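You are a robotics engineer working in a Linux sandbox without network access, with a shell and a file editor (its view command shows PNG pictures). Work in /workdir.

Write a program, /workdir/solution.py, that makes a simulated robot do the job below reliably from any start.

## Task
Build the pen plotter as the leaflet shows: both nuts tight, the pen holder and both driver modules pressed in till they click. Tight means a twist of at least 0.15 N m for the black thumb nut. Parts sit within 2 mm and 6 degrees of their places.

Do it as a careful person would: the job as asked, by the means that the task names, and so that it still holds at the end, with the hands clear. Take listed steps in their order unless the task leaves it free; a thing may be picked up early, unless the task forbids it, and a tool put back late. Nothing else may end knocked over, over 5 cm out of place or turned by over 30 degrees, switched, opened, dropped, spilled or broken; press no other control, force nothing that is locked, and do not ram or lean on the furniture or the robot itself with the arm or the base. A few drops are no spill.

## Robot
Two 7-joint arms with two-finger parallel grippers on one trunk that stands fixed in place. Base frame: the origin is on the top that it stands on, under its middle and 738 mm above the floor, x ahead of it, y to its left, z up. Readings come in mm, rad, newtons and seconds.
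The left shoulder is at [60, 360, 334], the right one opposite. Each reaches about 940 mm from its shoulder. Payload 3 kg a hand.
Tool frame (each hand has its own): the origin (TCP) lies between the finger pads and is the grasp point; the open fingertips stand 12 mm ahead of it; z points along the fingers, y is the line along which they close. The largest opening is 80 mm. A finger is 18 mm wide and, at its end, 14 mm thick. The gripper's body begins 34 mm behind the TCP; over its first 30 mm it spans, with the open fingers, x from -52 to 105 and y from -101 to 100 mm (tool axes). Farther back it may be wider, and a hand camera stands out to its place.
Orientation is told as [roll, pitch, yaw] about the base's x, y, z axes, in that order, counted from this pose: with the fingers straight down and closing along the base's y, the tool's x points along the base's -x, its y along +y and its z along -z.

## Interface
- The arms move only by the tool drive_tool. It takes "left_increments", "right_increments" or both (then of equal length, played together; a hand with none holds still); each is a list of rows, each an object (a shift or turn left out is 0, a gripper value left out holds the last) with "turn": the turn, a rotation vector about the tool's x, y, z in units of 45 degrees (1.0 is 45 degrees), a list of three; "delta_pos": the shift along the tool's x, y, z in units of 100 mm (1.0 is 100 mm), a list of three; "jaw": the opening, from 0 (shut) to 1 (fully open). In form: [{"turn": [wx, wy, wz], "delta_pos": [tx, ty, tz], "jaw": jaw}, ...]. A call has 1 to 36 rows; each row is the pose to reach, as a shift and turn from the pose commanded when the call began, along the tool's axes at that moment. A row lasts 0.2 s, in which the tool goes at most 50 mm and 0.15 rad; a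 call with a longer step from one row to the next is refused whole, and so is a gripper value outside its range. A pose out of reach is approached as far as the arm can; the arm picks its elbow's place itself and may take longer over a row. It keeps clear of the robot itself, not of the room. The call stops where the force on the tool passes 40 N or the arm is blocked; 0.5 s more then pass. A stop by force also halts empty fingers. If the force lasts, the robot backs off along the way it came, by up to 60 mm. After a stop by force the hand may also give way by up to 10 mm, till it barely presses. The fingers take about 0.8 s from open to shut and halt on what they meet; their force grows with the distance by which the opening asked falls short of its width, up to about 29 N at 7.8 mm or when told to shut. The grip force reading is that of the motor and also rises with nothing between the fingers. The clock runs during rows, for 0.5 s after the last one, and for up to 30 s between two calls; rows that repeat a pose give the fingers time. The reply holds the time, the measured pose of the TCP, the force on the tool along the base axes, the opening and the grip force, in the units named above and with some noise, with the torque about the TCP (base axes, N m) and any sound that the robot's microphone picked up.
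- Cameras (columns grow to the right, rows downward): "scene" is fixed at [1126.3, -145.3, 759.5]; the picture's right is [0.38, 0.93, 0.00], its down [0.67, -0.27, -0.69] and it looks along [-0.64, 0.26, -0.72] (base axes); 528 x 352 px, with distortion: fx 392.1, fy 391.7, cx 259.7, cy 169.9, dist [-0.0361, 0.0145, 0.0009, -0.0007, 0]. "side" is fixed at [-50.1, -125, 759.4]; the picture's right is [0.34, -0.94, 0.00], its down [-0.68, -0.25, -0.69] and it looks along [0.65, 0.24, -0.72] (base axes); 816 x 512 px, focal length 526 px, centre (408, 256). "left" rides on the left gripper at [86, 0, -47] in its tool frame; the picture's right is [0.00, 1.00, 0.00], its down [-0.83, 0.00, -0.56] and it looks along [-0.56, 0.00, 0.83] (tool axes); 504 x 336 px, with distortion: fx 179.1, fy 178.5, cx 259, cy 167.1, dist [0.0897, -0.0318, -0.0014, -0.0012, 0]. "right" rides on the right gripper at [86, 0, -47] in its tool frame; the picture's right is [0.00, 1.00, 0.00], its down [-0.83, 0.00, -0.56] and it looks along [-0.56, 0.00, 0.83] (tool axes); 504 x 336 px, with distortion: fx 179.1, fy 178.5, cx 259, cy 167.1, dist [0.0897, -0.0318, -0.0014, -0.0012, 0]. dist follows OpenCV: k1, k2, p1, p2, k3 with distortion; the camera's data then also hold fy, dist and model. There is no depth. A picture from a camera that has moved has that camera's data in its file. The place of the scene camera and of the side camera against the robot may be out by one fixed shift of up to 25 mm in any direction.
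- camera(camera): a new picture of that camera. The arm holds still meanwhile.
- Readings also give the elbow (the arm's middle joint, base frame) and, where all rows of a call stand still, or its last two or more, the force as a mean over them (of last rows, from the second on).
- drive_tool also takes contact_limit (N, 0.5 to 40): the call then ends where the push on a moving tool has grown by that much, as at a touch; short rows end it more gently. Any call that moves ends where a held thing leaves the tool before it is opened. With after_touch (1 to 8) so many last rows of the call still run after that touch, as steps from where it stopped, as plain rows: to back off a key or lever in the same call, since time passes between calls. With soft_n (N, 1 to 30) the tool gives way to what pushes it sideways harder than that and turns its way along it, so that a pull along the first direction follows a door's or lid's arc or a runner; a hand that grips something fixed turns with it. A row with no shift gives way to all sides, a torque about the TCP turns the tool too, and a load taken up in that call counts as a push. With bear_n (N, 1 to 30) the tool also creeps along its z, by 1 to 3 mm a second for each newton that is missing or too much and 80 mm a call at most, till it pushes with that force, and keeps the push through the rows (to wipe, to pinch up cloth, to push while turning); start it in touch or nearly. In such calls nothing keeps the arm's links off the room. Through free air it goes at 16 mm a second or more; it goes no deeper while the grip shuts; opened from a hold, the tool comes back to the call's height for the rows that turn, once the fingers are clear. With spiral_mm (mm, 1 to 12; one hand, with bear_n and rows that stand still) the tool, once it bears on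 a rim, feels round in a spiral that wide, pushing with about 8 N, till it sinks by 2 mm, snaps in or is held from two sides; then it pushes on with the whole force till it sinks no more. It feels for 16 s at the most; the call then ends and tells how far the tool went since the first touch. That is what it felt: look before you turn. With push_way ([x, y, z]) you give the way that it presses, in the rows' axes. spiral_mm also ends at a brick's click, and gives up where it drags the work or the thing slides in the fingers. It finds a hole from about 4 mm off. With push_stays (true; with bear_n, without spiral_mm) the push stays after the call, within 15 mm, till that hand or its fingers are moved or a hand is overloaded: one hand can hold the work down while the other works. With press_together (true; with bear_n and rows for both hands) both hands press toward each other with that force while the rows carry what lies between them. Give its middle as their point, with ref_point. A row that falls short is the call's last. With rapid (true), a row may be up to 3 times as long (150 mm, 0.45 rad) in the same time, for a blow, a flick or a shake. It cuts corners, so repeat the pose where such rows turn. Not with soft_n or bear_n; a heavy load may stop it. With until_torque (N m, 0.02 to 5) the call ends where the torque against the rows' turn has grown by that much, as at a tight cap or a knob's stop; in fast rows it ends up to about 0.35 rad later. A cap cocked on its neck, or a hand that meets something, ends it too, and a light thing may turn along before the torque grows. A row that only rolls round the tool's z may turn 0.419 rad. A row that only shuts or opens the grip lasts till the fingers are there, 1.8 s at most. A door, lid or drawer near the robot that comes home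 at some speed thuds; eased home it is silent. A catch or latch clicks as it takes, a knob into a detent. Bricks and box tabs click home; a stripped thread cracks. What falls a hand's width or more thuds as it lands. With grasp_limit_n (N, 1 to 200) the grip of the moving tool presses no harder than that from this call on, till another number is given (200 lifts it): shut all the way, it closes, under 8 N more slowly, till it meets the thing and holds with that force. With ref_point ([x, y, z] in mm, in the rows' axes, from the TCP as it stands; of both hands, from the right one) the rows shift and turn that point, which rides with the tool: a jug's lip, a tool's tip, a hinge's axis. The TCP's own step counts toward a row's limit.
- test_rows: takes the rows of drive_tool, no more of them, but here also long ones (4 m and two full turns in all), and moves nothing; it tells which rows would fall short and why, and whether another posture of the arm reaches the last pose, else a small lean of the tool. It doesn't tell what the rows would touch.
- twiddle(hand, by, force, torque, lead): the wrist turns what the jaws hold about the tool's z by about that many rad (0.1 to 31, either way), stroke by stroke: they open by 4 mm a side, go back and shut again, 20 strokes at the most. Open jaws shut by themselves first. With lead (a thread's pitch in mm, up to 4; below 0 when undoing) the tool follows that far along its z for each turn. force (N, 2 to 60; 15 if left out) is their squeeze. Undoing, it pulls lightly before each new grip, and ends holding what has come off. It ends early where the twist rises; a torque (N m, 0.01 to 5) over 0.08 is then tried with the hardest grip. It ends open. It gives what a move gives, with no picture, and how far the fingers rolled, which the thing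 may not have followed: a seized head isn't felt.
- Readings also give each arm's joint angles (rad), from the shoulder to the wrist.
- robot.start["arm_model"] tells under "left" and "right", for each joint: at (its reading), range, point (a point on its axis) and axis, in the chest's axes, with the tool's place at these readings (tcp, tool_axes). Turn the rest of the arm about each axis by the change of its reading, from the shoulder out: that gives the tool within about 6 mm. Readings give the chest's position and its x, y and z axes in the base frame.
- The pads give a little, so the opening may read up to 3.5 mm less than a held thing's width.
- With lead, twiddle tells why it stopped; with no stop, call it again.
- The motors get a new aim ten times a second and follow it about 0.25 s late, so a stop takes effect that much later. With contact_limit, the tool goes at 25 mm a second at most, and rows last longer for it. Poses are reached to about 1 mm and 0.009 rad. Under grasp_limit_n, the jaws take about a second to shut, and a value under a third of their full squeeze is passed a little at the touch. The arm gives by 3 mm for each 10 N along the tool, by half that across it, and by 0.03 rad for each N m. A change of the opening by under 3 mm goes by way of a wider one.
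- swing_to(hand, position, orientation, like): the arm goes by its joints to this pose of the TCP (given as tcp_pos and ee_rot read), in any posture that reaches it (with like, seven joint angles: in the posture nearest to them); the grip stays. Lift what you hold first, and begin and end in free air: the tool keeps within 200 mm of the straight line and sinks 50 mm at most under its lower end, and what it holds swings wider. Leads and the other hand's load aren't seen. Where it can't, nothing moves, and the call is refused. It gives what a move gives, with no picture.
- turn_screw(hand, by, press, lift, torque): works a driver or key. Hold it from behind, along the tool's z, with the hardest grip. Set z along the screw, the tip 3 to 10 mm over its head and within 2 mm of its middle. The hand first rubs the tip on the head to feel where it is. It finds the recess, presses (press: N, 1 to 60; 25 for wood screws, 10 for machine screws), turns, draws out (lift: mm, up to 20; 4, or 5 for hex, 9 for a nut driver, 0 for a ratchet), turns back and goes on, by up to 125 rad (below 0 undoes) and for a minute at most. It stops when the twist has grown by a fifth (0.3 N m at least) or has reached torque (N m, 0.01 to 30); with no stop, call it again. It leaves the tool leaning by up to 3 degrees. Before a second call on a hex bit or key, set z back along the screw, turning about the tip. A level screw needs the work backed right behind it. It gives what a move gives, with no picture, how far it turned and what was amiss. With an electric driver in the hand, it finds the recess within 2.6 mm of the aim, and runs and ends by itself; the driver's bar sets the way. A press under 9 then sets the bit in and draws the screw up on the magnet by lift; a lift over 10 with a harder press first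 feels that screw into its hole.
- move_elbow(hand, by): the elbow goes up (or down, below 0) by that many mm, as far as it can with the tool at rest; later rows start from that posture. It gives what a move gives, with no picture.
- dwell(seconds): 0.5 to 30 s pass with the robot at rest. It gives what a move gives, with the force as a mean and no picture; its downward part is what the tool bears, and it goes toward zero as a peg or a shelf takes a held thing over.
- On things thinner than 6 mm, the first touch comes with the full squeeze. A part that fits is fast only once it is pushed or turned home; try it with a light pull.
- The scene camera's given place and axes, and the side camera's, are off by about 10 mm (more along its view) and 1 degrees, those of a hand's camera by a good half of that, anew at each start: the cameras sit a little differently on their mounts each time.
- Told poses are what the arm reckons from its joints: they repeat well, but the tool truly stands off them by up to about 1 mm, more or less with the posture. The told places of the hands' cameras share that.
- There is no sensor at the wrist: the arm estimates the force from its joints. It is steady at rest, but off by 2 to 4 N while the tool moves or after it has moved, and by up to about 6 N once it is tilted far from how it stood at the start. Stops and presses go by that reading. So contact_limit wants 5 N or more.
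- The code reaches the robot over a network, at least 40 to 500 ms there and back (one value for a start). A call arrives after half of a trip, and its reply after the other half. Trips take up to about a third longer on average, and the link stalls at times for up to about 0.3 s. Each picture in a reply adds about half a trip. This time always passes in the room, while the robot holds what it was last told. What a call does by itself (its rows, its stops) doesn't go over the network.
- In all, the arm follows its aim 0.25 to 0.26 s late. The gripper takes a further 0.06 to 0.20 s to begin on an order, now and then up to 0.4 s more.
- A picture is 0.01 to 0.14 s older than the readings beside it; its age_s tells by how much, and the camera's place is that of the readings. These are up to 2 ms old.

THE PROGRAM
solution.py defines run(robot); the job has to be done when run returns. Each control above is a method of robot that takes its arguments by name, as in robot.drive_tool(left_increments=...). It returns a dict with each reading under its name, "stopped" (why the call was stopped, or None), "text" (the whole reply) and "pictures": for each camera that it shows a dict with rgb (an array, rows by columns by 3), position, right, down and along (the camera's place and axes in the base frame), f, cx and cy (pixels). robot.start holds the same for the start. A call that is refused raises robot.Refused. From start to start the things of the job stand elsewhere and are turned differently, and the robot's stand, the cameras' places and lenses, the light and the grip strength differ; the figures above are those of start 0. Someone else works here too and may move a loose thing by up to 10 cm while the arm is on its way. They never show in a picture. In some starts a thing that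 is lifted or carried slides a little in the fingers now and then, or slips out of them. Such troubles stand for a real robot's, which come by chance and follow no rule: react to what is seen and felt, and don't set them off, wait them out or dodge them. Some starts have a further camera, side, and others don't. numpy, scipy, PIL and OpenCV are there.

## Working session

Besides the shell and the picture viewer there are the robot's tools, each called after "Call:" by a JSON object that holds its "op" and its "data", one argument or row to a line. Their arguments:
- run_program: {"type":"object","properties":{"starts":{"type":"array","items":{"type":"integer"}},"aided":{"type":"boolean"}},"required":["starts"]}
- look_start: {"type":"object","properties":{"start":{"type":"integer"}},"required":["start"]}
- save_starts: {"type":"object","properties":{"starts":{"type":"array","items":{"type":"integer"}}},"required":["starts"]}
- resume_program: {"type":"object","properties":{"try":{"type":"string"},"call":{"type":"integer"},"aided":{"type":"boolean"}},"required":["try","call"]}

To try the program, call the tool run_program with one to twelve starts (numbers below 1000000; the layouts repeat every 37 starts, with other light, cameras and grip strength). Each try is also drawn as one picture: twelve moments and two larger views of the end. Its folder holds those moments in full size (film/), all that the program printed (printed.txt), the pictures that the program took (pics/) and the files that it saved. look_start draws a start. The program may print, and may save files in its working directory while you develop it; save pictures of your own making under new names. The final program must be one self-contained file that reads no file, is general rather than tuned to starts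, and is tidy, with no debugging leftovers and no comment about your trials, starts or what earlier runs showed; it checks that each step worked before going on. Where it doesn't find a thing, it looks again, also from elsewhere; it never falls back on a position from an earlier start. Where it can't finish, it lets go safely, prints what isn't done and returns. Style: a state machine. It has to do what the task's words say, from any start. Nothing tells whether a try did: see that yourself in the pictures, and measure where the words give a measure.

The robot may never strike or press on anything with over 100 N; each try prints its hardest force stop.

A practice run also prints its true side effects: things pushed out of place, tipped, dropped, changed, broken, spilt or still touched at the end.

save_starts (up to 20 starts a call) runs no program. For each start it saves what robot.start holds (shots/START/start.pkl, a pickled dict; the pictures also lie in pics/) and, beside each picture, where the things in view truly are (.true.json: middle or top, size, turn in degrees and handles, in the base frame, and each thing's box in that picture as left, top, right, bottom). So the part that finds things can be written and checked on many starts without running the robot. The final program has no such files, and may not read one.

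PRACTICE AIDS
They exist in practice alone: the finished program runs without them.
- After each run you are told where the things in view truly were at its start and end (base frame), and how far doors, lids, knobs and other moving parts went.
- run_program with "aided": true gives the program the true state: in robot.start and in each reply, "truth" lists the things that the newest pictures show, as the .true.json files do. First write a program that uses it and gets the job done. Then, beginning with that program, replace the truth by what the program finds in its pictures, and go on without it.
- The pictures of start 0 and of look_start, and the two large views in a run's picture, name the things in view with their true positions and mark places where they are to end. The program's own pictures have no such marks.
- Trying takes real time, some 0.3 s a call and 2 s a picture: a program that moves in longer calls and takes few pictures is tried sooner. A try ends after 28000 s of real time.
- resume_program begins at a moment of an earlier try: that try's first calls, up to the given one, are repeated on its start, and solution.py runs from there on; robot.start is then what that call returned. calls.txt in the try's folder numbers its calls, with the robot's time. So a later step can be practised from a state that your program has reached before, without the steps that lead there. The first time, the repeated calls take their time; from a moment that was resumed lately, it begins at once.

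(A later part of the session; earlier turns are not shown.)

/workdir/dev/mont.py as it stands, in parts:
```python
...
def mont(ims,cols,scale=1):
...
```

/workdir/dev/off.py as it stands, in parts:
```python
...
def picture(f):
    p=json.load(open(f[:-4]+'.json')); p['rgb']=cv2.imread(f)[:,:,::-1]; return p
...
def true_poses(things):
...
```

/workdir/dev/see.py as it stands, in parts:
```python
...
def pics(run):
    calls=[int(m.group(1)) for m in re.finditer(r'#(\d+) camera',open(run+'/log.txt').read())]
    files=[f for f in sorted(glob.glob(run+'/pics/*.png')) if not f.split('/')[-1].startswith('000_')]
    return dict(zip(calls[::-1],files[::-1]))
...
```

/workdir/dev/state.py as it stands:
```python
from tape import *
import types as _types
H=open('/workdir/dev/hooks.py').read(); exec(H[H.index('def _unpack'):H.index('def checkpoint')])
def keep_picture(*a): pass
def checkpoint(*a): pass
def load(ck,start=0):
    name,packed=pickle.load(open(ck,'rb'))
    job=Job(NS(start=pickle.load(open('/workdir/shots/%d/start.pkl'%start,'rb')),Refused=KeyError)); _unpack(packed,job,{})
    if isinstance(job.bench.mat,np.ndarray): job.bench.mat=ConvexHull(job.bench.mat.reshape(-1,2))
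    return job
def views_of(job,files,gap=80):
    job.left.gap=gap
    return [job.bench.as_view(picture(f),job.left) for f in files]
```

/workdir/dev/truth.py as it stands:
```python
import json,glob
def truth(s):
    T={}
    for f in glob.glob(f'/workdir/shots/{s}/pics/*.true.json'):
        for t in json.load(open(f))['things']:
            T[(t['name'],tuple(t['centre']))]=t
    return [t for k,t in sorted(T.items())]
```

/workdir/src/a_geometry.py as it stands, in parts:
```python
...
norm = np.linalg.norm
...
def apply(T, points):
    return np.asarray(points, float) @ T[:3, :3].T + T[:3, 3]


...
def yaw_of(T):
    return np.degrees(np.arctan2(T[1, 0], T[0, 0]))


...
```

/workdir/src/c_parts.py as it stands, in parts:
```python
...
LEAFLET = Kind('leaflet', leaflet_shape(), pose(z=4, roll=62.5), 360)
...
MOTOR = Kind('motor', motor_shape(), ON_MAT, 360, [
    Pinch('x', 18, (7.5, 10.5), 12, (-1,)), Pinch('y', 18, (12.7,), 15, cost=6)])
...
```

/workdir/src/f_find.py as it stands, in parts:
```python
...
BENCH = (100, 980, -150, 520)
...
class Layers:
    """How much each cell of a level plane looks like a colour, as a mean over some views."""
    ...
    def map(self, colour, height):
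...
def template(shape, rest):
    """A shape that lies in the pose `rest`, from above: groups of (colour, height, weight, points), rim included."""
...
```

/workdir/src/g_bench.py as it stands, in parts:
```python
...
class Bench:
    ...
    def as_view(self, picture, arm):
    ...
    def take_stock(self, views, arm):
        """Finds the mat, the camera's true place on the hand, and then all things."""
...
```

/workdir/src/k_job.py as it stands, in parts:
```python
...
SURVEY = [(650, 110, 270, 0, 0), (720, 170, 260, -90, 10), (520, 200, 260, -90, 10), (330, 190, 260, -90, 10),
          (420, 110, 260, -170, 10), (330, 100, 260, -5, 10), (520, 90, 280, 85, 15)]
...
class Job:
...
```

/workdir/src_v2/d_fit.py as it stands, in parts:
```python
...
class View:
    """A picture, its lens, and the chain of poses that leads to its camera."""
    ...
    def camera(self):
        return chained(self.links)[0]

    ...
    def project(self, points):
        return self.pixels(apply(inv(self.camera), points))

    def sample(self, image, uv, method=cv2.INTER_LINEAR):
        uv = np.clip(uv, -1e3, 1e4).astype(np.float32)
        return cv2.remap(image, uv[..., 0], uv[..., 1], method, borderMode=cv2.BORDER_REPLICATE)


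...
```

```bash
cd /workdir; sed -n '713,842p' runs/019_start5/log.txt | grep -v "camera left\|elbow" | cut -c1-170
```

```text
plan 1 left module left module w 13 [ 0.   0.  25.2] turns 0 0 from [709. 165.  36.] h4 p0 r0 to [600. 173.  52.] h4 p-0 r-0 lean 0 -> 0
== approach left module
  #291 t=888 left=28 [709.2 164.9 123.7] [0.  0.2 3.2] F [-3.2  0.8  1.5] gap 79.8
  check module 0.50 1.00 [708.48 165.1   11.  ] 3.5
== choose left module
== search None
  #293 t=891 left=6 [709.6 165.4 240.3] [ 0.1  0.1 -0.2] F [-1.3 -0.4  0.1] gap 79.8
  #295 t=898 left=29 [709.2 222.3 232.3] [ -0.2 -15.  -90.2] F [-2.3 -1.   0.1] gap 79.8
  #297 t=904 left=24 [766.1 164.8 232.1] [ -0.2 -14.9 179.8] F [-1.5  0.4  1.2] gap 79.8
     cand module 0.72 0.87 1.00 [710.93 164.63  11.  ] 8
     cand module 0.64 0.51 1.00 [711.42 165.98  11.  ] -45
== choose None
plan 1 left module left module w 13 [ 0.   0.  25.2] turns 0 0 from [711. 165.  36.] h8 p-0 r-0 to [600. 173.  52.] h4 p-0 r-0 lean 0 -> 0
== approach left module
  #299 t=913 left=36 [729.  164.  162.2] [  0.   -4.6 -52. ] F [-0.2  0.3  2.3] gap 79.8
  #300 t=917 left=17 [711.2 164.6 124.4] [-0.2  0.   7.8] F [-1.3  0.4  2.1] gap 79.8
  check module 0.50 1.00 [710.77 164.62  11.  ] 7.8
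== choose left module
== search None
  #302 t=921 left=6 [710.9 164.8 239.6] [0.  0.  0.3] F [-2.7  0.5  0.8] gap 79.8
  #304 t=929 left=36 [752.6 188.8 233.4] [  -0.1  -13.1 -126.9] F [-1.7  1.   1.2] gap 79.8
  #305 t=931 left=7 [760.2 193.5 232.9] [  -0.1  -14.9 -150. ] F [-1.4  0.   0.6] gap 79.8
  #307 t=936 left=21 [710.8 164.6 240.1] [  0.1   0.1 150. ] F [-0.6  0.3  0.9] gap 79.8
     hunt module 0.53 140 0.79 [706.89 165.32  28.47] [-0.93 -0.    0.38]
     hunt module 0.40 133 0.96 [708.33 164.95  25.28] [-0.11 -0.    0.99]
     hunt module 0.67 66 0.95 [710.14 164.8   21.89] [-0.    0.01  1.  ]
     hunt module 0.45 79 0.94 [708.62 164.91  25.97] [0.21 0.04 0.98]
  #310 t=950 left=7 [706.8 165.8 113.1] [ -0.2   0.1 149.9] F [-2.5  0.9  1.7] gap 79.8
  #313 t=957 left=24 [707.  165.4 113.1] [  -0.4    0.2 -120.1] F [-0.9 -0.1  3. ] gap 79.8
  #315 t=965 left=32 [707.  165.7 113. ] [0.1 0.2 0.2] F [-1.   1.1  0.5] gap 79.8
  plotter 0.88 [-0.31  0.15 -0.03] slack [ 0.09 -0.34 -0.  ]
     hunt module 0.49 111 0.65 [711.11 168.3   23.97] [-0.05 -1.    0.06]
     hunt module 0.77 78 0.96 [710.97 165.02  21.61] [0. 0. 1.]
     hunt module 0.43 80 0.98 [710.94 165.19  21.64] [ 0.02 -0.01  1.  ]
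     hunt module 0.57 37 0.71 [708.39 165.04  28.55] [ 0. -0.  1.]
  hunted module 0.65 [711.11 168.3   23.97] lean 86 yaw 179
== choose None
plan 4 left module landing w 20 [-0.   -9.23 15.43] turns 0 0 from [711. 164.  33.] h-91 p55 r3 to [660.  48.  20.] h-90 p-20 r0 lean 86 -> 11
== approach landing
  #318 t=985 left=36 [706.9  93.9 134.7] [  4.4  52.5 -83.2] F [-3.3  1.9 -0.6] gap 79.8
  #319 t=986 left=4 [706.9  89.7  85.1] [  4.7  54.9 -87.1] F [-2.4  0.8  0.6] gap 79.8
  check module 0.65 0.99 [710.96 179.19  23.29] 179.5
  #321 t=989 left=5 [709.8 141.7  48.9] [  4.7  55.  -86.5] F [-3.  0.  1.] gap 79.8
  check module 0.63 0.99 [710.9  178.22  23.29] -178.0
  #323 t=991 left=2 [710.  141.3  49.5] [  4.8  54.9 -84.4] F [-3.  -0.2  0.5] gap 30.5
== grasp landing
  #324 t=993 left=7 contact_limit=6.0 [710.7 163.   33.7] [  4.8  54.9 -84.3] F [-3.  -0.5  2.3] gap 30.5
     TRUE plotter pen [762.0, 258.0, 55.0] 1.0 0 [8.0, 103.0]
     TRUE driver module [711.0, 166.0, 21.0] 1.0 0 [11.0, 32.0]
     TRUE pen holder [710.0, 260.0, 20.0] 1.0 0 [8.0, 32.0]
  #325 t=994 left=1 [710.7 163.1  33.8] [  4.8  54.9 -84.3] F [-3.2  0.2  1.9] gap 18.8
     TRUE driver module [711.0, 166.0, 22.0] 1.0 0 [11.0, 32.0]
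  gripped 0.66 [ 0.67 -0.5   0.92  0.    0.35  0.77]
== lift landing
  #327 t=996 left=4 contact_limit=15 [710.6 163.4  49.5] [  4.7  54.9 -84.4] F [-2.8  0.1 -1. ] gap 18.8
     TRUE driver module [711.0, 166.0, 37.0] 1.0 0 [27.0, 48.0]
== carry landing
     TRUE driver module [712.0, 166.0, 38.0] 1.0 0 [27.0, 48.0]
  #329 t=1002 left=22 [659.6  48.2  35.9] [  0.3 -19.9 -90. ] F [-1.4  0.7  1.7] gap 0.0
     TRUE driver module [664.0, 37.0, 10.0] -8.0 90 [2.0, 17.0]
TROUBLE the module has left the fingers
== recover landing
== back_off landing
  #330 t=1003 left=1 [659.5  48.3  35.9] [  0.4 -20.3 -90.1] F [-1.6  0.4  1.1] gap 30.0
  #331 t=1006 left=8 [659.5  72.3 101.4] [  0.5 -20.3 -90.1] F [-2.1  0.1  0. ] gap 30.0
== choose None
== search None
  #333 t=1014 left=30 [660.2  39.5 239.6] [0.2 0.2 0.1] F [-2.8  0.5  0.9] gap 79.7
  #335 t=1021 left=29 [659.6  96.4 232.8] [  0.1 -14.8 -89.8] F [-1.3 -0.5  0.2] gap 79.7
  #337 t=1027 left=24 [716.8  40.  232.7] [   0.   -15.  -179.7] F [-3.8 -0.5 -0.1] gap 79.7
     hunt module 0.62 372 0.96 [663.88  36.13   9.42] [-0.  1. -0.]
     hunt module 0.61 372 0.96 [663.88  36.13   9.42] [ 0. -1. -0.]
     hunt module 0.62 366 0.96 [663.88  36.13   9.42] [-0.  1. -0.]
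     hunt module 0.61 366 0.96 [663.88  36.13   9.42] [ 0. -1. -0.]
  #339 t=1040 left=15 [663.4  36.3  94.2] [ -0.1   0.  149.8] F [-1.9  0.   0.6] gap 79.7
  #342 t=1049 left=32 [663.8  36.1  94.7] [ -0.1   0.  -89.9] F [-1.2  0.8  0.7] gap 79.7
  #344 t=1055 left=24 [663.9  36.3  94.6] [0.2 0.  0.2] F [-2.   0.6  0.4] gap 79.7
     hunt module 0.86 215 0.88 [664.15  36.2    9.64] [-0. -1. -0.]
     hunt module 0.86 214 0.88 [664.15  36.19   9.64] [-0. -1. -0.]
     hunt module 0.86 214 0.88 [664.15  36.2    9.64] [-0. -1. -0.]
     hunt module 0.89 207 0.87 [664.13  36.23   9.63] [ 0.  1. -0.]
  hunted module 0.88 [664.15  36.2    9.64] lean 90 yaw -8
== choose None
plan 27 left module landing w 20 [ 0.   -8.51  9.98] turns 0 0 from [664.  36.  18.] h-98 p-15 r-0 to [660.  35.  17.] h-90 p15 r0 lean 90 -> 60
== approach landing
```

```bash
cd /workdir; ls runs/019_start5/pics | sed -n '1,3p'; ls runs/019_start5/pics | wc -l; cat dev/see.py dev/mont.py; grep -n -A6 "def module_shape" src_v1/c_parts.py src_v2/c_parts.py | cut -c1-150
```

```text
000_left.json
000_left.png
000_right.json
592
# see.py RUN out.png [crop x0,y0,x1,y1 in rotated 1x pixels] calls...   (f123 = overlay, 123 = raw)
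import sys,glob,re,cv2,numpy as np; sys.path.insert(0,'/workdir/dev')
from mont import mont
def pics(run):
    calls=[int(m.group(1)) for m in re.finditer(r'#(\d+) camera',open(run+'/log.txt').read())]
    files=[f for f in sorted(glob.glob(run+'/pics/*.png')) if not f.split('/')[-1].startswith('000_')]
    return dict(zip(calls[::-1],files[::-1]))
if __name__=='__main__':
    run=glob.glob('/workdir/runs/'+sys.argv[1]+'*')[0]; a=sys.argv[2:]; box=(0,0,504,336); sc=2
    if ',' in a[0]: box=list(map(int,a[0].split(','))); a=a[1:]; sc=3 if box[2]-box[0]<260 else 2
    P=pics(run); ims=[]
    for n in a:
        if n[0]=='f': im=cv2.resize(cv2.imread(run+'/fit%03d.jpg'%int(n[1:])),None,fx=sc/3,fy=sc/3,interpolation=cv2.INTER_AREA)
        else:
            im=cv2.imread(P[int(n)]); im=(255*(im/255)**0.7).astype(np.uint8)
            if 'left' in P[int(n)] or 'right' in P[int(n)]: im=im[::-1,::-1]
            im=cv2.resize(im,None,fx=sc,fy=sc,interpolation=cv2.INTER_CUBIC)
        im=np.ascontiguousarray(im[box[1]*sc:box[3]*sc,box[0]*sc:box[2]*sc]); cv2.putText(im,n,(4,16),0,0.6,(0,255,255),2); ims.append(im)
    cv2.imwrite('/workdir/v/see.png',mont(ims,min(len(ims),max(1,1600//ims[0].shape[1]))))
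import pickle,cv2,numpy as np,sys
def mont(ims,cols,scale=1):
    h=max(i.shape[0] for i in ims); w=max(i.shape[1] for i in ims)
    rows=(len(ims)+cols-1)//cols
    M=np.zeros((rows*h,cols*w,3),np.uint8)
    for k,i in enumerate(ims):
        M[k//cols*h:k//cols*h+i.shape[0],k%cols*w:k%cols*w+i.shape[1]]=i
    if scale!=1: M=cv2.resize(M,None,fx=scale,fy=scale,interpolation=cv2.INTER_CUBIC if scale>1 else cv2.INTER_AREA)
    return M
src_v1/c_parts.py:62:def module_shape():
src_v1/c_parts.py-63-    shape = Shape().solid('black', 0, 0, 0, 7.3, 14, 7).block('purple', 0, 0, 7.3, 11.2, 20, 15)
src_v1/c_parts.py-64-    for k in range(-2, 3):
src_v1/c_parts.py-65-        shape.block('purple', 3.17 * k, 0, 11.2, 21, 1.4, 13, False)
src_v1/c_parts.py-66-    return shape
src_v1/c_parts.py-67-
src_v1/c_parts.py-68-
--
src_v2/c_parts.py:66:def module_shape():
src_v2/c_parts.py-67-    shape = Shape().block('plug', 0, 0, 0, 7.3, 14, 7).block('purple', 0, 0, 7.3, 11.2, 20, 15)
src_v2/c_parts.py-68-    for k in range(-2, 3):
src_v2/c_parts.py-69-        shape.block('purple', 3.17 * k, 0, 11.2, 21, 1.4, 13, False)
src_v2/c_parts.py-70-    return shape
src_v2/c_parts.py-71-
src_v2/c_parts.py-72-
```

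```bash
cd /workdir; cat > dev/z.py <<'E'
# z.py RUN x,y,z half calls... : zoomed crops round a 3D point
from off import *
from see import pics
run=glob.glob('/workdir/runs/'+sys.argv[1]+'*')[0]; P=pics(run); pt=np.array(list(map(float,sys.argv[2].split(',')))); h=int(sys.argv[3]); ims=[]
for n in sys.argv[4:]:
    v=View(picture(P[int(n)])); u,w=v.project(pt[None])[0][0].astype(int)
    im=np.pad((255*(v.rgb/255)**0.7).astype(np.uint8)[:,:,::-1],((h,h),(h,h),(0,0)))[w:w+2*h,u:u+2*h][::-1,::-1]
    im=cv2.resize(im,(380,380),interpolation=cv2.INTER_CUBIC); cv2.putText(im,n,(4,16),0,0.6,(0,255,255),2); ims.append(im)
cv2.imwrite('/workdir/v/see.png',mont(ims,min(4,len(ims))))
E
cd dev; python3 z.py 019_start5 711,165,22 32 292 301 294 296 311 314 316 320
```

```text
(no output)
```

View /workdir/v/see.png

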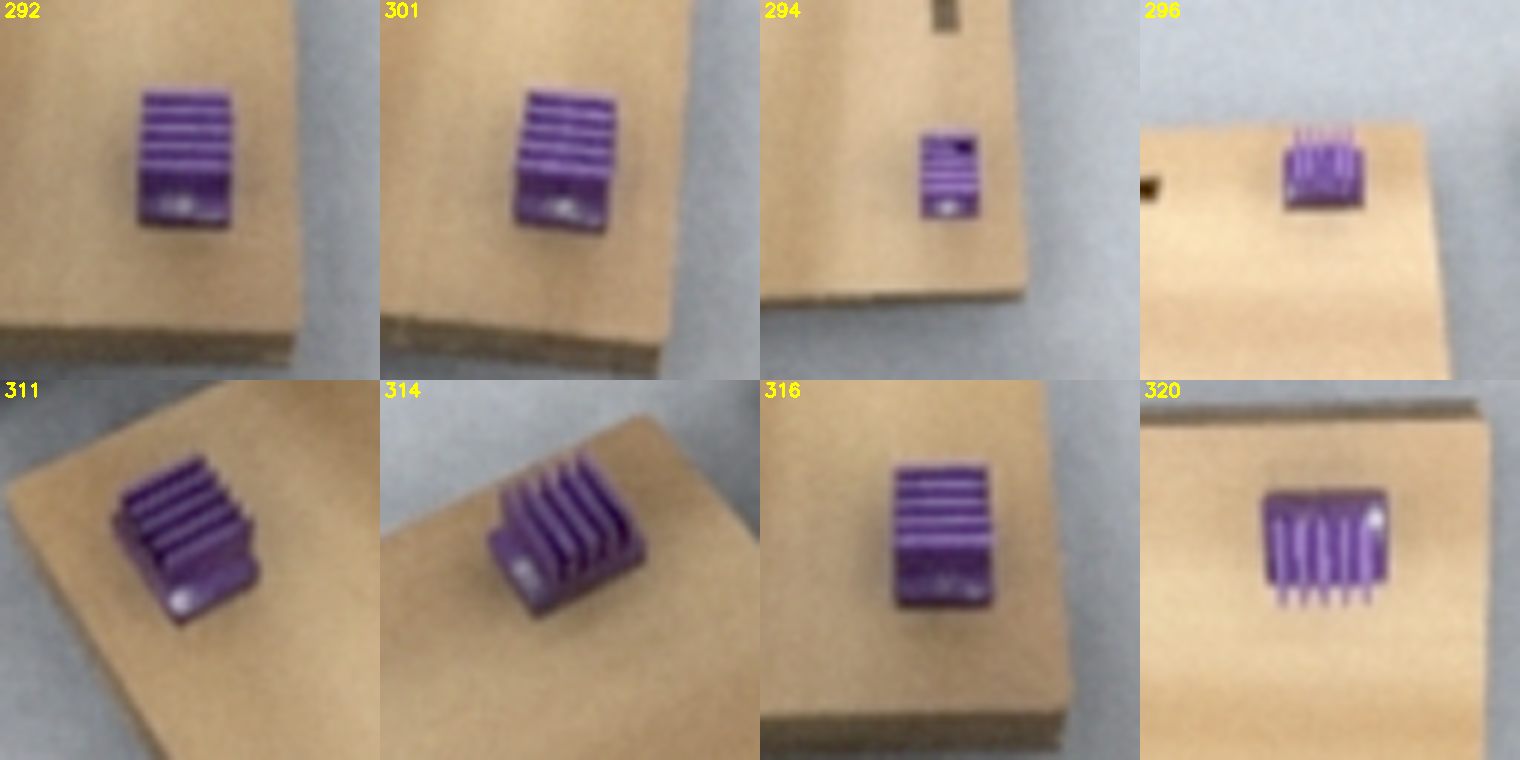

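```bash
cd /workdir; sed -n '1,30p' runs/019_start5/log.txt | grep "camera left" | tr '\n' ' '; sed -n '196,262p' runs/019_start5/log.txt | grep -v "camera left\|elbow" | cut -c1-170 | head -40; cd dev; python3 z.py 019_start5 207,100,11 60 $(sed -n '1,30p' ../runs/019_start5/log.txt | grep "camera left" | sed 's/ *#\([0-9]*\).*/\1/' | tail -n 4)
```

```text
  #4 camera left   #6 camera left   #9 camera left   #11 camera left   #14 camera left   #17 camera left   #19 camera left plan 10 left sled landing w 40 [-12.71 -18.    23.86] turns 0 0 from [538. 197.  50.] h14 p15 r2 to [658.  82.  26.] h-60 p5 r-0 lean 10 -> 0
== approach landing
  #75 t=302 left=10 [556.2 199.1 121.4] [ 1.6 14.7 14.1] F [-1.   0.7  1.6] gap 79.9
  check sled 0.89 1.00 [541.39 217.16  24.75] 14.0
  #77 t=305 left=4 [544.2 197.4  75.3] [ 1.6 14.9 14.1] F [-1.3 -0.4  0.6] gap 79.9
  check sled 0.86 0.95 [541.52 216.93  24.75] 14.0
  #79 t=307 left=2 [544.2 197.5  75.4] [ 1.6 14.9 14.1] F [-1.4 -0.2  0.6] gap 50.0
== grasp landing
  #80 t=309 left=7 contact_limit=6.0 [537.7 197.   50.4] [ 1.6 14.9 14.1] F [-0.6  0.6  2.2] gap 50.0
  #81 t=310 left=1 [537.8 196.9  50.5] [ 1.7 14.9 14.1] F [-1.   0.5  1.8] gap 39.3
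  gripped 0.75 [ 0.01  0.34 -0.8  -0.11  0.04 -0.06]
== lift landing
  #83 t=312 left=3 contact_limit=15 [538.  197.4  61.6] [ 1.6 14.9 14.1] F [-1.4  0.3 -0.9] gap 39.3
     TRUE bed sled [544.0, 218.0, 50.0] 14.0 10 [29.0, 70.0]
== carry landing
  #84 t=318 left=26 [658.7  82.   42.2] [ -0.2   4.9 -60. ] F [-1.8 -0.6  0.2] gap 39.3
     TRUE bed sled [680.0, 80.0, 32.0] -60.0 0 [17.0, 46.0]
== align landing
  load [0.81 0.26 0.29 0.28] [-0.12  0.    0.02  0.01 -0.05 -0.  ] middle [680.68  79.92  31.01]
  #86 t=319 left=3 contact_limit=8 [659.   81.8  42. ] [ -0.2   4.9 -60. ] F [-0.6 -0.3  0.2] gap 39.3 stopped in row 3 (left hand): the force on the tool changed by as m
     TRUE bed sled [681.0, 80.0, 32.0] -60.0 1 [17.0, 46.0]
== insert landing
  #87 t=321 left=16 contact_limit=8 [658.5  81.2  41.9] [  0.3   4.7 -60. ] F [ 0.5  0.1 -0.1] gap 39.3 stopped in row 6 (left hand): the force on the tool changed by as 
     TRUE bed sled [680.0, 79.0, 32.0] -60.0 1 [17.0, 46.0]
  left 15.4 [ 0.44 -0.8 ]
== release landing
  #88 t=322 left=1 [658.4  81.4  41.4] [ -0.1   5.3 -60. ] F [-1.4 -0.5 -0.1] gap 50.4
     TRUE bed sled [679.0, 84.0, 24.0] -57.0 18 [2.0, 45.0]
  #89 t=325 left=8 [661.1  76.1 112. ] [ -0.1   5.3 -60. ] F [-0.8 -0.4 -1.2] gap 50.4
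== choose landing
== search None
  #90 t=330 left=18 [680.9  80.1 239.7] [0. 0. 0.] F [-2.   0.5  0.3] gap 79.9
  #92 t=337 left=29 [680.5 136.9 232.1] [  0.  -14.9 -89.8] F [-0.9 -0.7  0.8] gap 79.9
  #94 t=343 left=24 [737.6  79.3 232.1] [  0.2 -15.  179.8] F [-1.9  1.4  0.8] gap 79.9
     hunt sled 1.37 888 0.84 [679.54  83.05  23.04] [0.25 0.   0.97]
     hunt sled 1.20 1070 0.86 [679.46  83.29  22.89] [0.31 0.   0.95]
     hunt sled 1.19 1058 0.86 [679.44  83.3   22.89] [0.32 0.   0.95]
     hunt sled 1.31 175 0.57 [680.99  80.47  15.75] [0.01 0.01 1.  ]
  #96 t=363 left=15 [679.1  83.3 107.8] [  0.   -0.1 149.9] F [-2.   1.1  0.1] gap 79.9
  #99 t=370 left=24 [680.2  82.9 108.3] [   0.1    0.  -120. ] F [-1.5  0.4  1.5] gap 79.9Traceback (most recent call last):
  File "/workdir/dev/z.py", line 8, in <module>
    im=cv2.resize(im,(380,380),interpolation=cv2.INTER_CUBIC); cv2.putText(im,n,(4,16),0,0.6,(0,255,255),2); ims.append(im)
cv2.error: OpenCV(4.12.0) /io/opencv/modules/imgproc/src/resize.cpp:4208: error: (-215:Assertion failed) !ssize.empty() in function 'resize'
```

View /workdir/v/see.png

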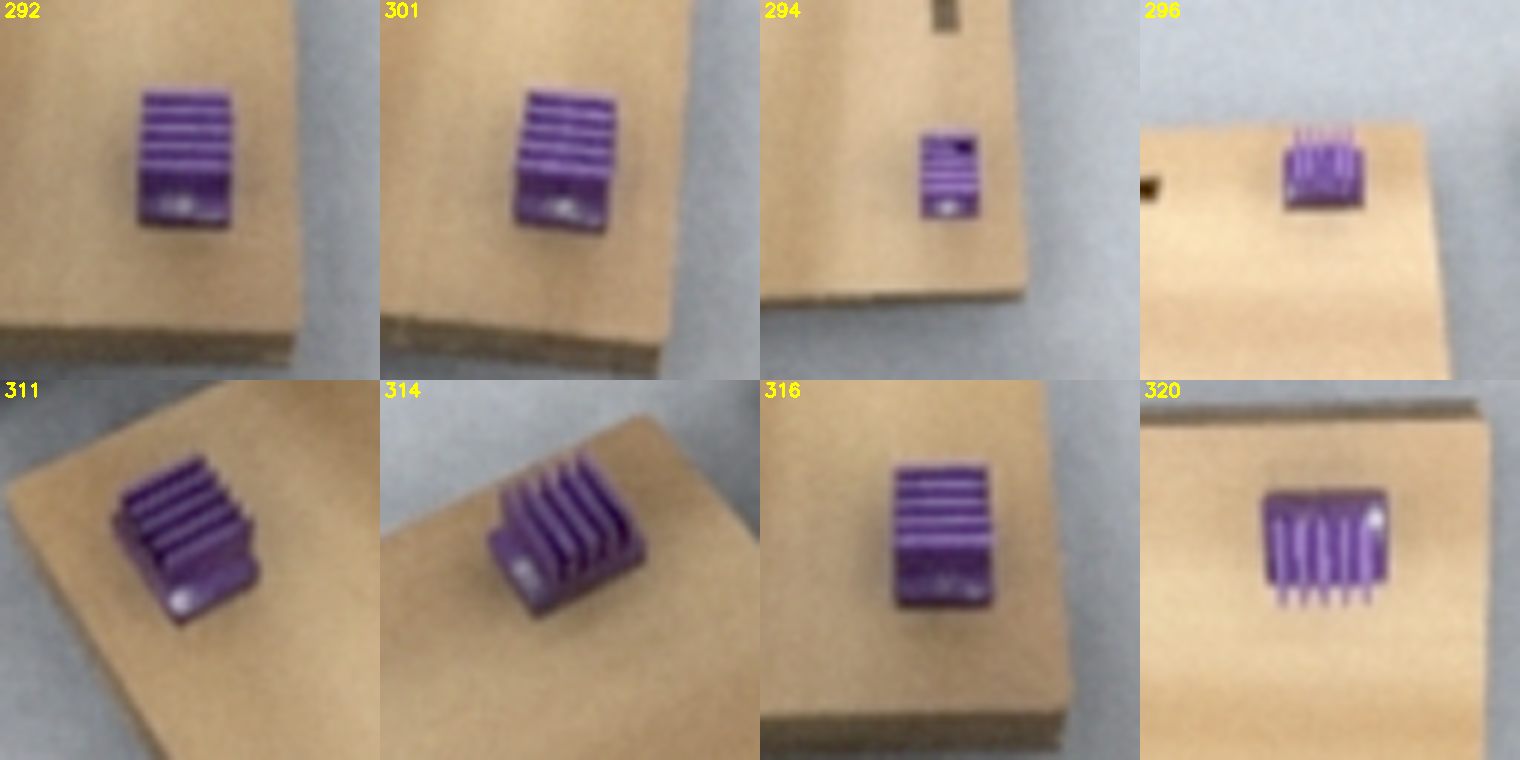

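```bash
cd /workdir/dev; sed -i 's/u,w=v.project(pt\[None\])\[0\]\[0\].astype(int)/u,w=np.clip(v.project(pt[None])[0][0],0,(503,335)).astype(int)/' z.py; python3 z.py 019_start5 207,100,11 60 11 14 17 19
```

```text
(no output)
```

View /workdir/v/see.png

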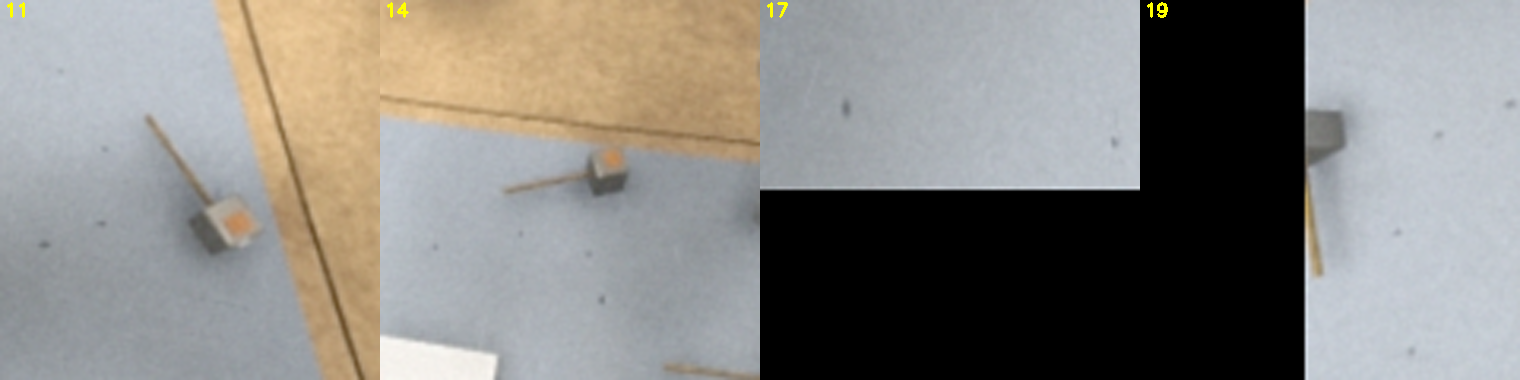

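```bash
cd /workdir/dev; cat > sv.py <<'E'
from off import *
from see import pics
def keep_picture(*a): pass
def survey_of(run):
    run=glob.glob('/workdir/runs/'+run)[0]; s=int(run.split('start')[-1]); P=pics(run)
    J=Job(NS(start=pickle.load(open('/workdir/shots/%d/start.pkl'%(s%37),'rb')))); J.left.gap=80
    views=[J.bench.as_view(picture(P[n]),J.left) for n in sorted(P)[:len(SURVEY)]]
    return J,views,s%37
if __name__=='__main__':
  for run in sys.argv[1:]:
    t0=time.time(); J,views,s=survey_of(run); B=J.bench
    q=B.take_stock(views,J.left); line=''
    TP=true_poses(truth(s))
    for t in B.things:
        if t.lost: line+=' LOST-'+t.kind.name; continue
        d,T=min(((norm((T-t.T)[:2,3]),T) for k,T in TP if k==t.kind.name),key=lambda a:a[0]); per=t.kind.symmetry
        a=abs((yaw_of(T)-yaw_of(t.T)+per/2)%per-per/2) if per else 0
        if (d>3 or a>5) and t.kind is not LEAFLET or d>30: line+=' %s(%.0f,%.0f)'%(t.kind.name,d,a)
    print(run,'%.0fs %.2f'%(time.time()-t0,q),line,flush=True)
E
cat > t1.py <<'E'
from sv import *
for run in ['019_start5','019_start1','016_start7','016_start9']:
    J,views,s=survey_of(run); B=J.bench; B.take_stock(views,J.left)
    L=Layers(views,BENCH,2.0)
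    for k,T in true_poses(truth(s)):
        if k=='motor':
            line=''
            for colour,height,weight,xy in template(MOTOR.shape,MOTOR.rest):
                p=xy@T[:2,:2].T+T[:2,3]; c=np.round((p-(BENCH[0],BENCH[2]))/2).astype(int)
                line+=' %s@%d w%.2f:%.2f'%(colour,height,weight,L.map(colour,height)[c[:,1],c[:,0]].mean())
            print(run,T[:2,3],line)
            for v in views:
                uv,ins=v.project(apply(T,[(0,-30,10),(0,2,17.3),(0,-6,17.3)]))
                if ins.all() and v.sample(v.free,uv[None]).min()>0.5 and norm(v.camera[:3,3]-T[:3,3])<380: print('    ',v.sample(v.tones,uv[None])[0].ravel())
E
export OMP_NUM_THREADS=1 OPENBLAS_NUM_THREADS=1; python3 t1.py; grep -n "brass\|'orange'" ../src_v1/c_parts.py ../src_v2/c_parts.py | cut -c1-140
```

```text
019_start5 [197.03 122.38]  grey@20 w0.21:0.13 orange@20 w0.16:0.80 brass@12 w0.23:-0.56 grey@16 w-0.19:-0.44 brass@8 w-0.21:-0.96
     [ 0.24  0.01 -0.43  0.97  0.03 -0.37  0.23  0.02 -0.11]
     [ 0.21 -0.   -0.46  0.98  0.06 -0.45  0.29  0.02 -0.35]
019_start5 [307.57 218.5 ]  grey@20 w0.21:0.31 orange@20 w0.16:0.86 brass@12 w0.23:0.20 grey@16 w-0.19:-0.86 brass@8 w-0.21:-1.00
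     [ 0.49  0.06 -0.52  1.18  0.09 -0.33  0.26  0.02 -0.26]
     [ 0.41  0.05 -0.4   0.98  0.05 -0.18  0.22  0.02  0.06]
     [ 0.25  0.01 -0.45  1.16  0.1  -0.34  0.28  0.03 -0.28]
     [ 0.52  0.07 -0.59  1.09  0.07 -0.43  0.25  0.03 -0.27]
     [ 0.44  0.06 -0.5   1.11  0.08 -0.5   0.3   0.02 -0.48]
019_start1 [189.29 119.44]  grey@20 w0.21:-0.13 orange@20 w0.16:0.82 brass@12 w0.23:-0.52 grey@16 w-0.19:-0.53 brass@8 w-0.21:-0.97
     [ 0.28  0.02 -0.41  0.95  0.02 -0.42  0.22  0.01 -0.2 ]
     [ 0.16 -0.01 -0.41  0.91  0.03 -0.36  0.25  0.02 -0.3 ]
019_start1 [376.84 -11.57]  grey@20 w0.21:0.30 orange@20 w0.16:0.71 brass@12 w0.23:-0.37 grey@16 w-0.19:-0.82 brass@8 w-0.21:-0.96
     [ 0.24  0.02 -0.09  0.83  0.02 -0.09  0.33  0.01  0.01]
     [ 0.31  0.03 -0.21  0.93  0.04 -0.06  0.23  0.01  0.1 ]
     [ 0.33  0.03 -0.22  0.89  0.03 -0.09  0.25  0.01  0.07]
../src_v1/c_parts.py:21:    'orange': ((0.45, 1.3), (-0.04, 0.11), (-0.6, 0.4)),
../src_v1/c_parts.py:22:    'brass': ((0.2, 0.9), (0, 0.16), (-0.9, 0.2)),
../src_v1/c_parts.py:48:    shape = Shape().block('grey', 0, 0, 0.4, 17.3, 16.9, 16.9).label('orange', 0, 2, 17.3, 10.1, 8.2)
../src_v1/c_parts.py:49:    return shape.bar('brass', (0, -59, 10), 1, 50, 2.9)
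../src_v2/c_parts.py:22:    'orange': ((0.45, 1.3), (-0.04, 0.11), (-0.6, 0.4)),
../src_v2/c_parts.py:23:    'brass': ((0.2, 0.9), (0, 0.16), (-0.9, 0.2)),
../src_v2/c_parts.py:51:    shape = Shape().block('grey', 0, 0, 0.4, 17.3, 16.9, 16.9).label('orange', 0, 2, 17.3, 10.1, 8.2)
../src_v2/c_parts.py:52:    return shape.bar('brass', (0, -59, 10), 1, 50, 2.9)Traceback (most recent call last):
  File "/workdir/dev/t1.py", line 3, in <module>
    J,views,s=survey_of(run); B=J.bench; B.take_stock(views,J.left)
                                         ~~~~~~~~~~~~^^^^^^^^^^^^^^
  File "SRC", line 1441, in take_stock
  File "SRC", line 912, in mat_hue
    return _nx.concatenate(arrs, 0, dtype=dtype, casting=casting)
           ~~~~~~~~~~~~~~~^^^^^^^^^^^^^^^^^^^^^^^^^^^^^^^^^^^^^^^
ValueError: need at least one array to concatenate
```

```bash
cd /workdir/dev; cat cases.py h3.py droptest.py; sed -n '116,136p' ../runs/019_start5/log.txt | cut -c1-150
```

```text
from see import *
def cases(s,run='018'):
    d='/workdir/runs/%s_start%d'%(run,s); P=pics(d)
    out=[eval(l[5:]) for l in open(d+'/log.txt') if l.startswith('CASE')]
    for c in out:
        a,b,e=c['calls']; c['far']=[P[n] for n in sorted(P) if a<n<=b]; c['near']=[P[n] for n in sorted(P) if b<n<=e]; c['start']=s; c['dir']=d
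    return out
if __name__=='__main__':
    ims=[]
    for s in (4,7,11):
        for c in cases(s):
            if not c['near']: continue
            im=cv2.imread(c['near'][0]); im=(255*(im/255)**0.7).astype(np.uint8)[::-1,::-1][78:258,155:335]; im=cv2.resize(im,None,fx=1.1,fy=1.1,interpolation=cv2.INTER_CUBIC)
            cv2.putText(im,'%d %s %d'%(s,c['kind'],c['true']['tilt']),(4,16),0,0.55,(0,255,255),2); ims.append(im)
    cv2.imwrite('../v/see.png',mont(ims,8))
from state import *
from cases import cases
s,k=7,10
C=cases(s); J=load(glob.glob(C[0]['dir']+'/ck/*')[0]); B=J.bench
for c in C[:k]:
    th=B.things[c['index']]; th.lost=True
    key='/tmp/h_%d_%d.pkl'%(s,c['calls'][0])
    if os.path.exists(key): th.T=pickle.load(open(key,'rb')); th.lost=False
c=C[k]; th=B.things[c['index']]; th.lost=True; near=views_of(J,c['near']); x,y,_=c['true']['centre']
T=pose(x+1,y,2,-168)@pose(0,24.5)
q,sh,T=B.try_at(near,th,T,(6,4,2.5,1.5)); print(q,sh)
H=Hunt(near,th.kind,B.known(th),B.mat,(x-50,x+50,y-50,y+50))
mid=apply(T,[th.kind.middle])
for blur in (0.3,1,2,3): print(blur,H.scores(T[None,:3,:3],mid,blur))
orig=H.scores
def spy(turns,middles,blur):
    sc=orig(turns,middles,blur); d=norm(middles-mid,axis=1); ang=np.degrees(np.arccos(np.clip(turns[:,:,1]@T[:3,1],-1,1)))
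    ok=(d<10)&(ang<20); order=np.argsort(-sc); rank=np.flatnonzero(ok[order])
    print('blur %.1f best %.2f  n %d near-true %d best rank %s score %.2f'%(blur,sc.max(),len(sc),ok.sum(),rank[:3],sc[ok].max() if ok.any() else 0)); return sc
H.scores=spy; H.breed()
for v in near:
    uv,_=v.project(apply(T,[(0,-y,10) for y in (20,30,40,50)]+[(0,2,17.3),(0,-6,17.3),(8,0,8),(-8,0,8)])); print(v.sample(v.tones,uv[None])[0].round(2).tolist())
far=views_of(J,c['far'])
for v in far:
    uv,_=v.project(apply(T,[(0,-y,10) for y in (20,30,40,50)]+[(0,2,17.3)])); print(v.sample(v.tones,uv[None])[0].round(2).tolist())
NAMES={'plotter base':'base','bed sled':'sled','paper bed':'bed','plotter gantry':'gantry','sled motor':'motor','spacer tube':'spacer','controller board':'controller','plotter pen':'pen','black thumb nut':'nut','driver module':'module','pen holder':'holder','pen plotter leaflet':'leaflet'}
LIMIT=1500
def _run(robot):
    J=Job(robot); B=J.bench; A=J.left
    J.survey(); checkpoint(J,J.choose)
    rng=np.random.default_rng(int(B.base.T[0,3]))
    used=set(); B0=B.base.T
    for kind in (SLED,BED,CONTROLLER,MOTOR,SPACER,NUT,MODULE,HOLDER,PEN,MODULE,NUT,MOTOR,SPACER,GANTRY):
        opts=[(Mover(B,t,[A],{}).plan(t.T),t) for t in B.of_kind(kind) if t.T is not None and t not in used]
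        opts=sorted([o for o in opts if o[0]],key=lambda o:o[0].cost)
        if not opts: continue
        J.plan,J.part=opts[0]; part=J.part; used.add(part); log('== ',kind.name)
        try:
            if J.approach()!=J.grasp: log('NOTE lost'); 
            for t in B.things: t.lost=t.T is None
            J.grasp()
            spots=B.free_spots(part,0)
            xy=apply(B0,(rng.uniform(-60,60),rng.uniform(-50,30),0))[:2] if (rng.random()<0.45 and kind.size<100) or not spots else np.clip(apply(spots[rng.integers(min(3,len(spots)))],kind.middle)[:2],(300,20),(720,250))
            for _ in range(30):
                goal=pose(*xy,165,rng.uniform(0,360),rng.uniform(-30,85),rng.uniform(-20,20))@DOWN
                if reachable(A,[goal],B.cloud(part)) and hand_clearance(goal,hand_shape(80),B.cloud(part))>15: break
            J.travel(goal,200); before=[t for t in robot.camera(camera='scene')['truth'] if NAMES.get(t['name'])==kind.name]
            A.set_opening(80); A.load=None; part.T=None; part.lost=True
            A.move(raised(A.aim,40)); n0=robot.n; T={}
            for tool in lookouts(A,B,(*xy,10),220,3):
                J.travel(tool,200,45); rep=robot.camera(camera='left')
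                T.update({tuple(t['centre']):t for t in rep['truth'] if NAMES.get(t['name'])==kind.name})
            old=[t for t in before if norm(np.array(t['centre'])-goal[:3,3])>60]
            T=[t for t in T.values() if all(norm(np.subtract(t['centre'],o['centre']))>3 for o in old)]
            if not T: log('NOTE gone'); continue
            t=min(T,key=lambda t:norm(np.array(t['centre'][:2])-xy)); n1=robot.n
            for tool in lookouts(A,B,np.array(t['centre']),85,3):
                J.travel(tool,130,45); robot.camera(camera='left')
            log('CASE',repr(dict(kind=kind.name,index=B.things.index(part),calls=(n0,n1,robot.n),xy=xy.tolist(),true=t)))
        except Trouble as e:
            log('TROUBLE',e); A.load=None; A.set_opening(80); A.move(raised(A.aim,40))
     hunt motor 0.08 101 0.64 [174.39 111.35  12.22] [ 0.09 -0.03  1.  ]
     hunt motor 0.18 75 0.61 [172.46 111.26   8.58] [0. 0. 1.]
     hunt motor 0.10 47 0.57 [182.28 112.64  26.05] [-0.85 -0.53 -0.04]
     hunt motor 0.14 17 0.53 [635.83 170.93   9.49] [ 0.09  0.07 -0.99]
  #43 t=197 left=36 [280.8  92.5 129.7] [   0.3   16.8 -103.5] F [-0.3  1.4  0.5] gap 79.9
  #44 t=201 left=16 [203.   61.7 111.8] [  0.   30.  -60.2] F [-2.1  0.8  1.5] gap 79.9
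     TRUE cooler nut [-128.0, -187.0, 20.0] 90.0 0 [2.0, 38.0]
  elbow 37 [ 0.18  0.15  0.91  2.58 -0.1   0.99  0.14]
  #45 camera left
  #46 t=202 left=3 [211.1  49.3 137.6] [  0.   30.  -60.2] F [-1.3  1.   1.3] gap 79.9
  elbow 24 [ 0.17  0.1   0.93  2.53 -0.05  1.07  0.1 ]
  #47 camera left
  #48 t=206 left=11 [223.8  82.4 112.3] [  0.1  30.  -29.8] F [-1.5 -0.1  0.9] gap 79.9
  elbow 18 [0.09 0.08 0.84 2.64 0.18 0.93 0.28]
  #49 camera left
     hunt motor 0.95 418 0.97 [207.73  99.55   8.53] [0.07 0.04 1.  ]
     hunt motor 1.03 342 0.97 [207.49  98.96  10.41] [-0. -0.  1.]
     hunt motor 1.03 342 0.97 [207.48  98.96  10.41] [-0. -0.  1.]
     hunt motor 1.03 342 0.97 [207.48  98.95  10.41] [-0. -0.  1.]
  hunted motor 0.97 [207.73  99.55   8.53] lean 5 yaw 23
== choose None
```

```bash
cd /workdir/dev; cat h2.py; ls /tmp/h_*.pkl | wc -l; ls ../runs/018_start7/ck ../runs/015_start2/pics | head -12; for r in ../runs/01[5-8]*; do echo -n "$r $(ls $r/pics/*left.png | wc -l); "; done
```

```text
from state import *
from cases import cases
ims=[]
for s,k in eval(sys.argv[1]):
    C=cases(s); J=load(glob.glob(C[0]['dir']+'/ck/*')[0]); B=J.bench
    for c in C[:k+1]:
        th=B.things[c['index']]; th.lost=True
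        if not c['near']: continue
        near=views_of(J,c['near']); t=c['true']; x,y,_=t['centre']
        key='/tmp/h_%d_%d.pkl'%(s,c['calls'][0])
        if c is not C[k] and os.path.exists(key): T=pickle.load(open(key,'rb'))
        else:
            VERBOSE[0]=c is C[k]; T,q,sc=B.hunt(near,th,(x-50,x+50,y-50,y+50)); pickle.dump(T,open(key,'wb'))
        if c is C[k]:
            print(t); S=B.sights(near,th,[T]); [x.match(1.5) for x in S]; h=70; H=Hunt(near,th.kind,B.known(th),B.mat,None)
            for v in near: ims.append(cv2.resize(draw(v,S,4,(259-h,168-h,259+h,168+h)),(260,260),interpolation=cv2.INTER_AREA))
            for cl in H.clues:
                m=np.dstack([cl.maps[...,i%cl.maps.shape[2]] for i in range(3)]); ims.append(cv2.resize(np.clip(127+127*m,0,255).astype(np.uint8)[168-h:168+h,259-h:259+h][::-1,::-1],(260,260)))
        th.T=T; th.lost=False
cv2.imwrite('../v/see.png',mont(ims,6))
30
../runs/015_start2/pics:
000_left.json
000_left.png
000_right.json
000_right.png
000_scene.json
000_scene.png
000_side.json
000_side.png
005_left.json
005_left.png
007_left.json
../runs/015_start2 106; ../runs/015_start3 104; ../runs/015_start4 105; ../runs/016_start10 1; ../runs/016_start11 1; ../runs/016_start12 1; ../runs/016_start5 1; ../runs/016_start6 1; ../runs/016_start7 1; ../runs/016_start8 1; ../runs/016_start9 1; ../runs/017_start10 18; ../runs/017_start5 18; ../runs/017_start8 10; ../runs/018_start11 107; ../runs/018_start4 98; ../runs/018_start7 111; 
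```

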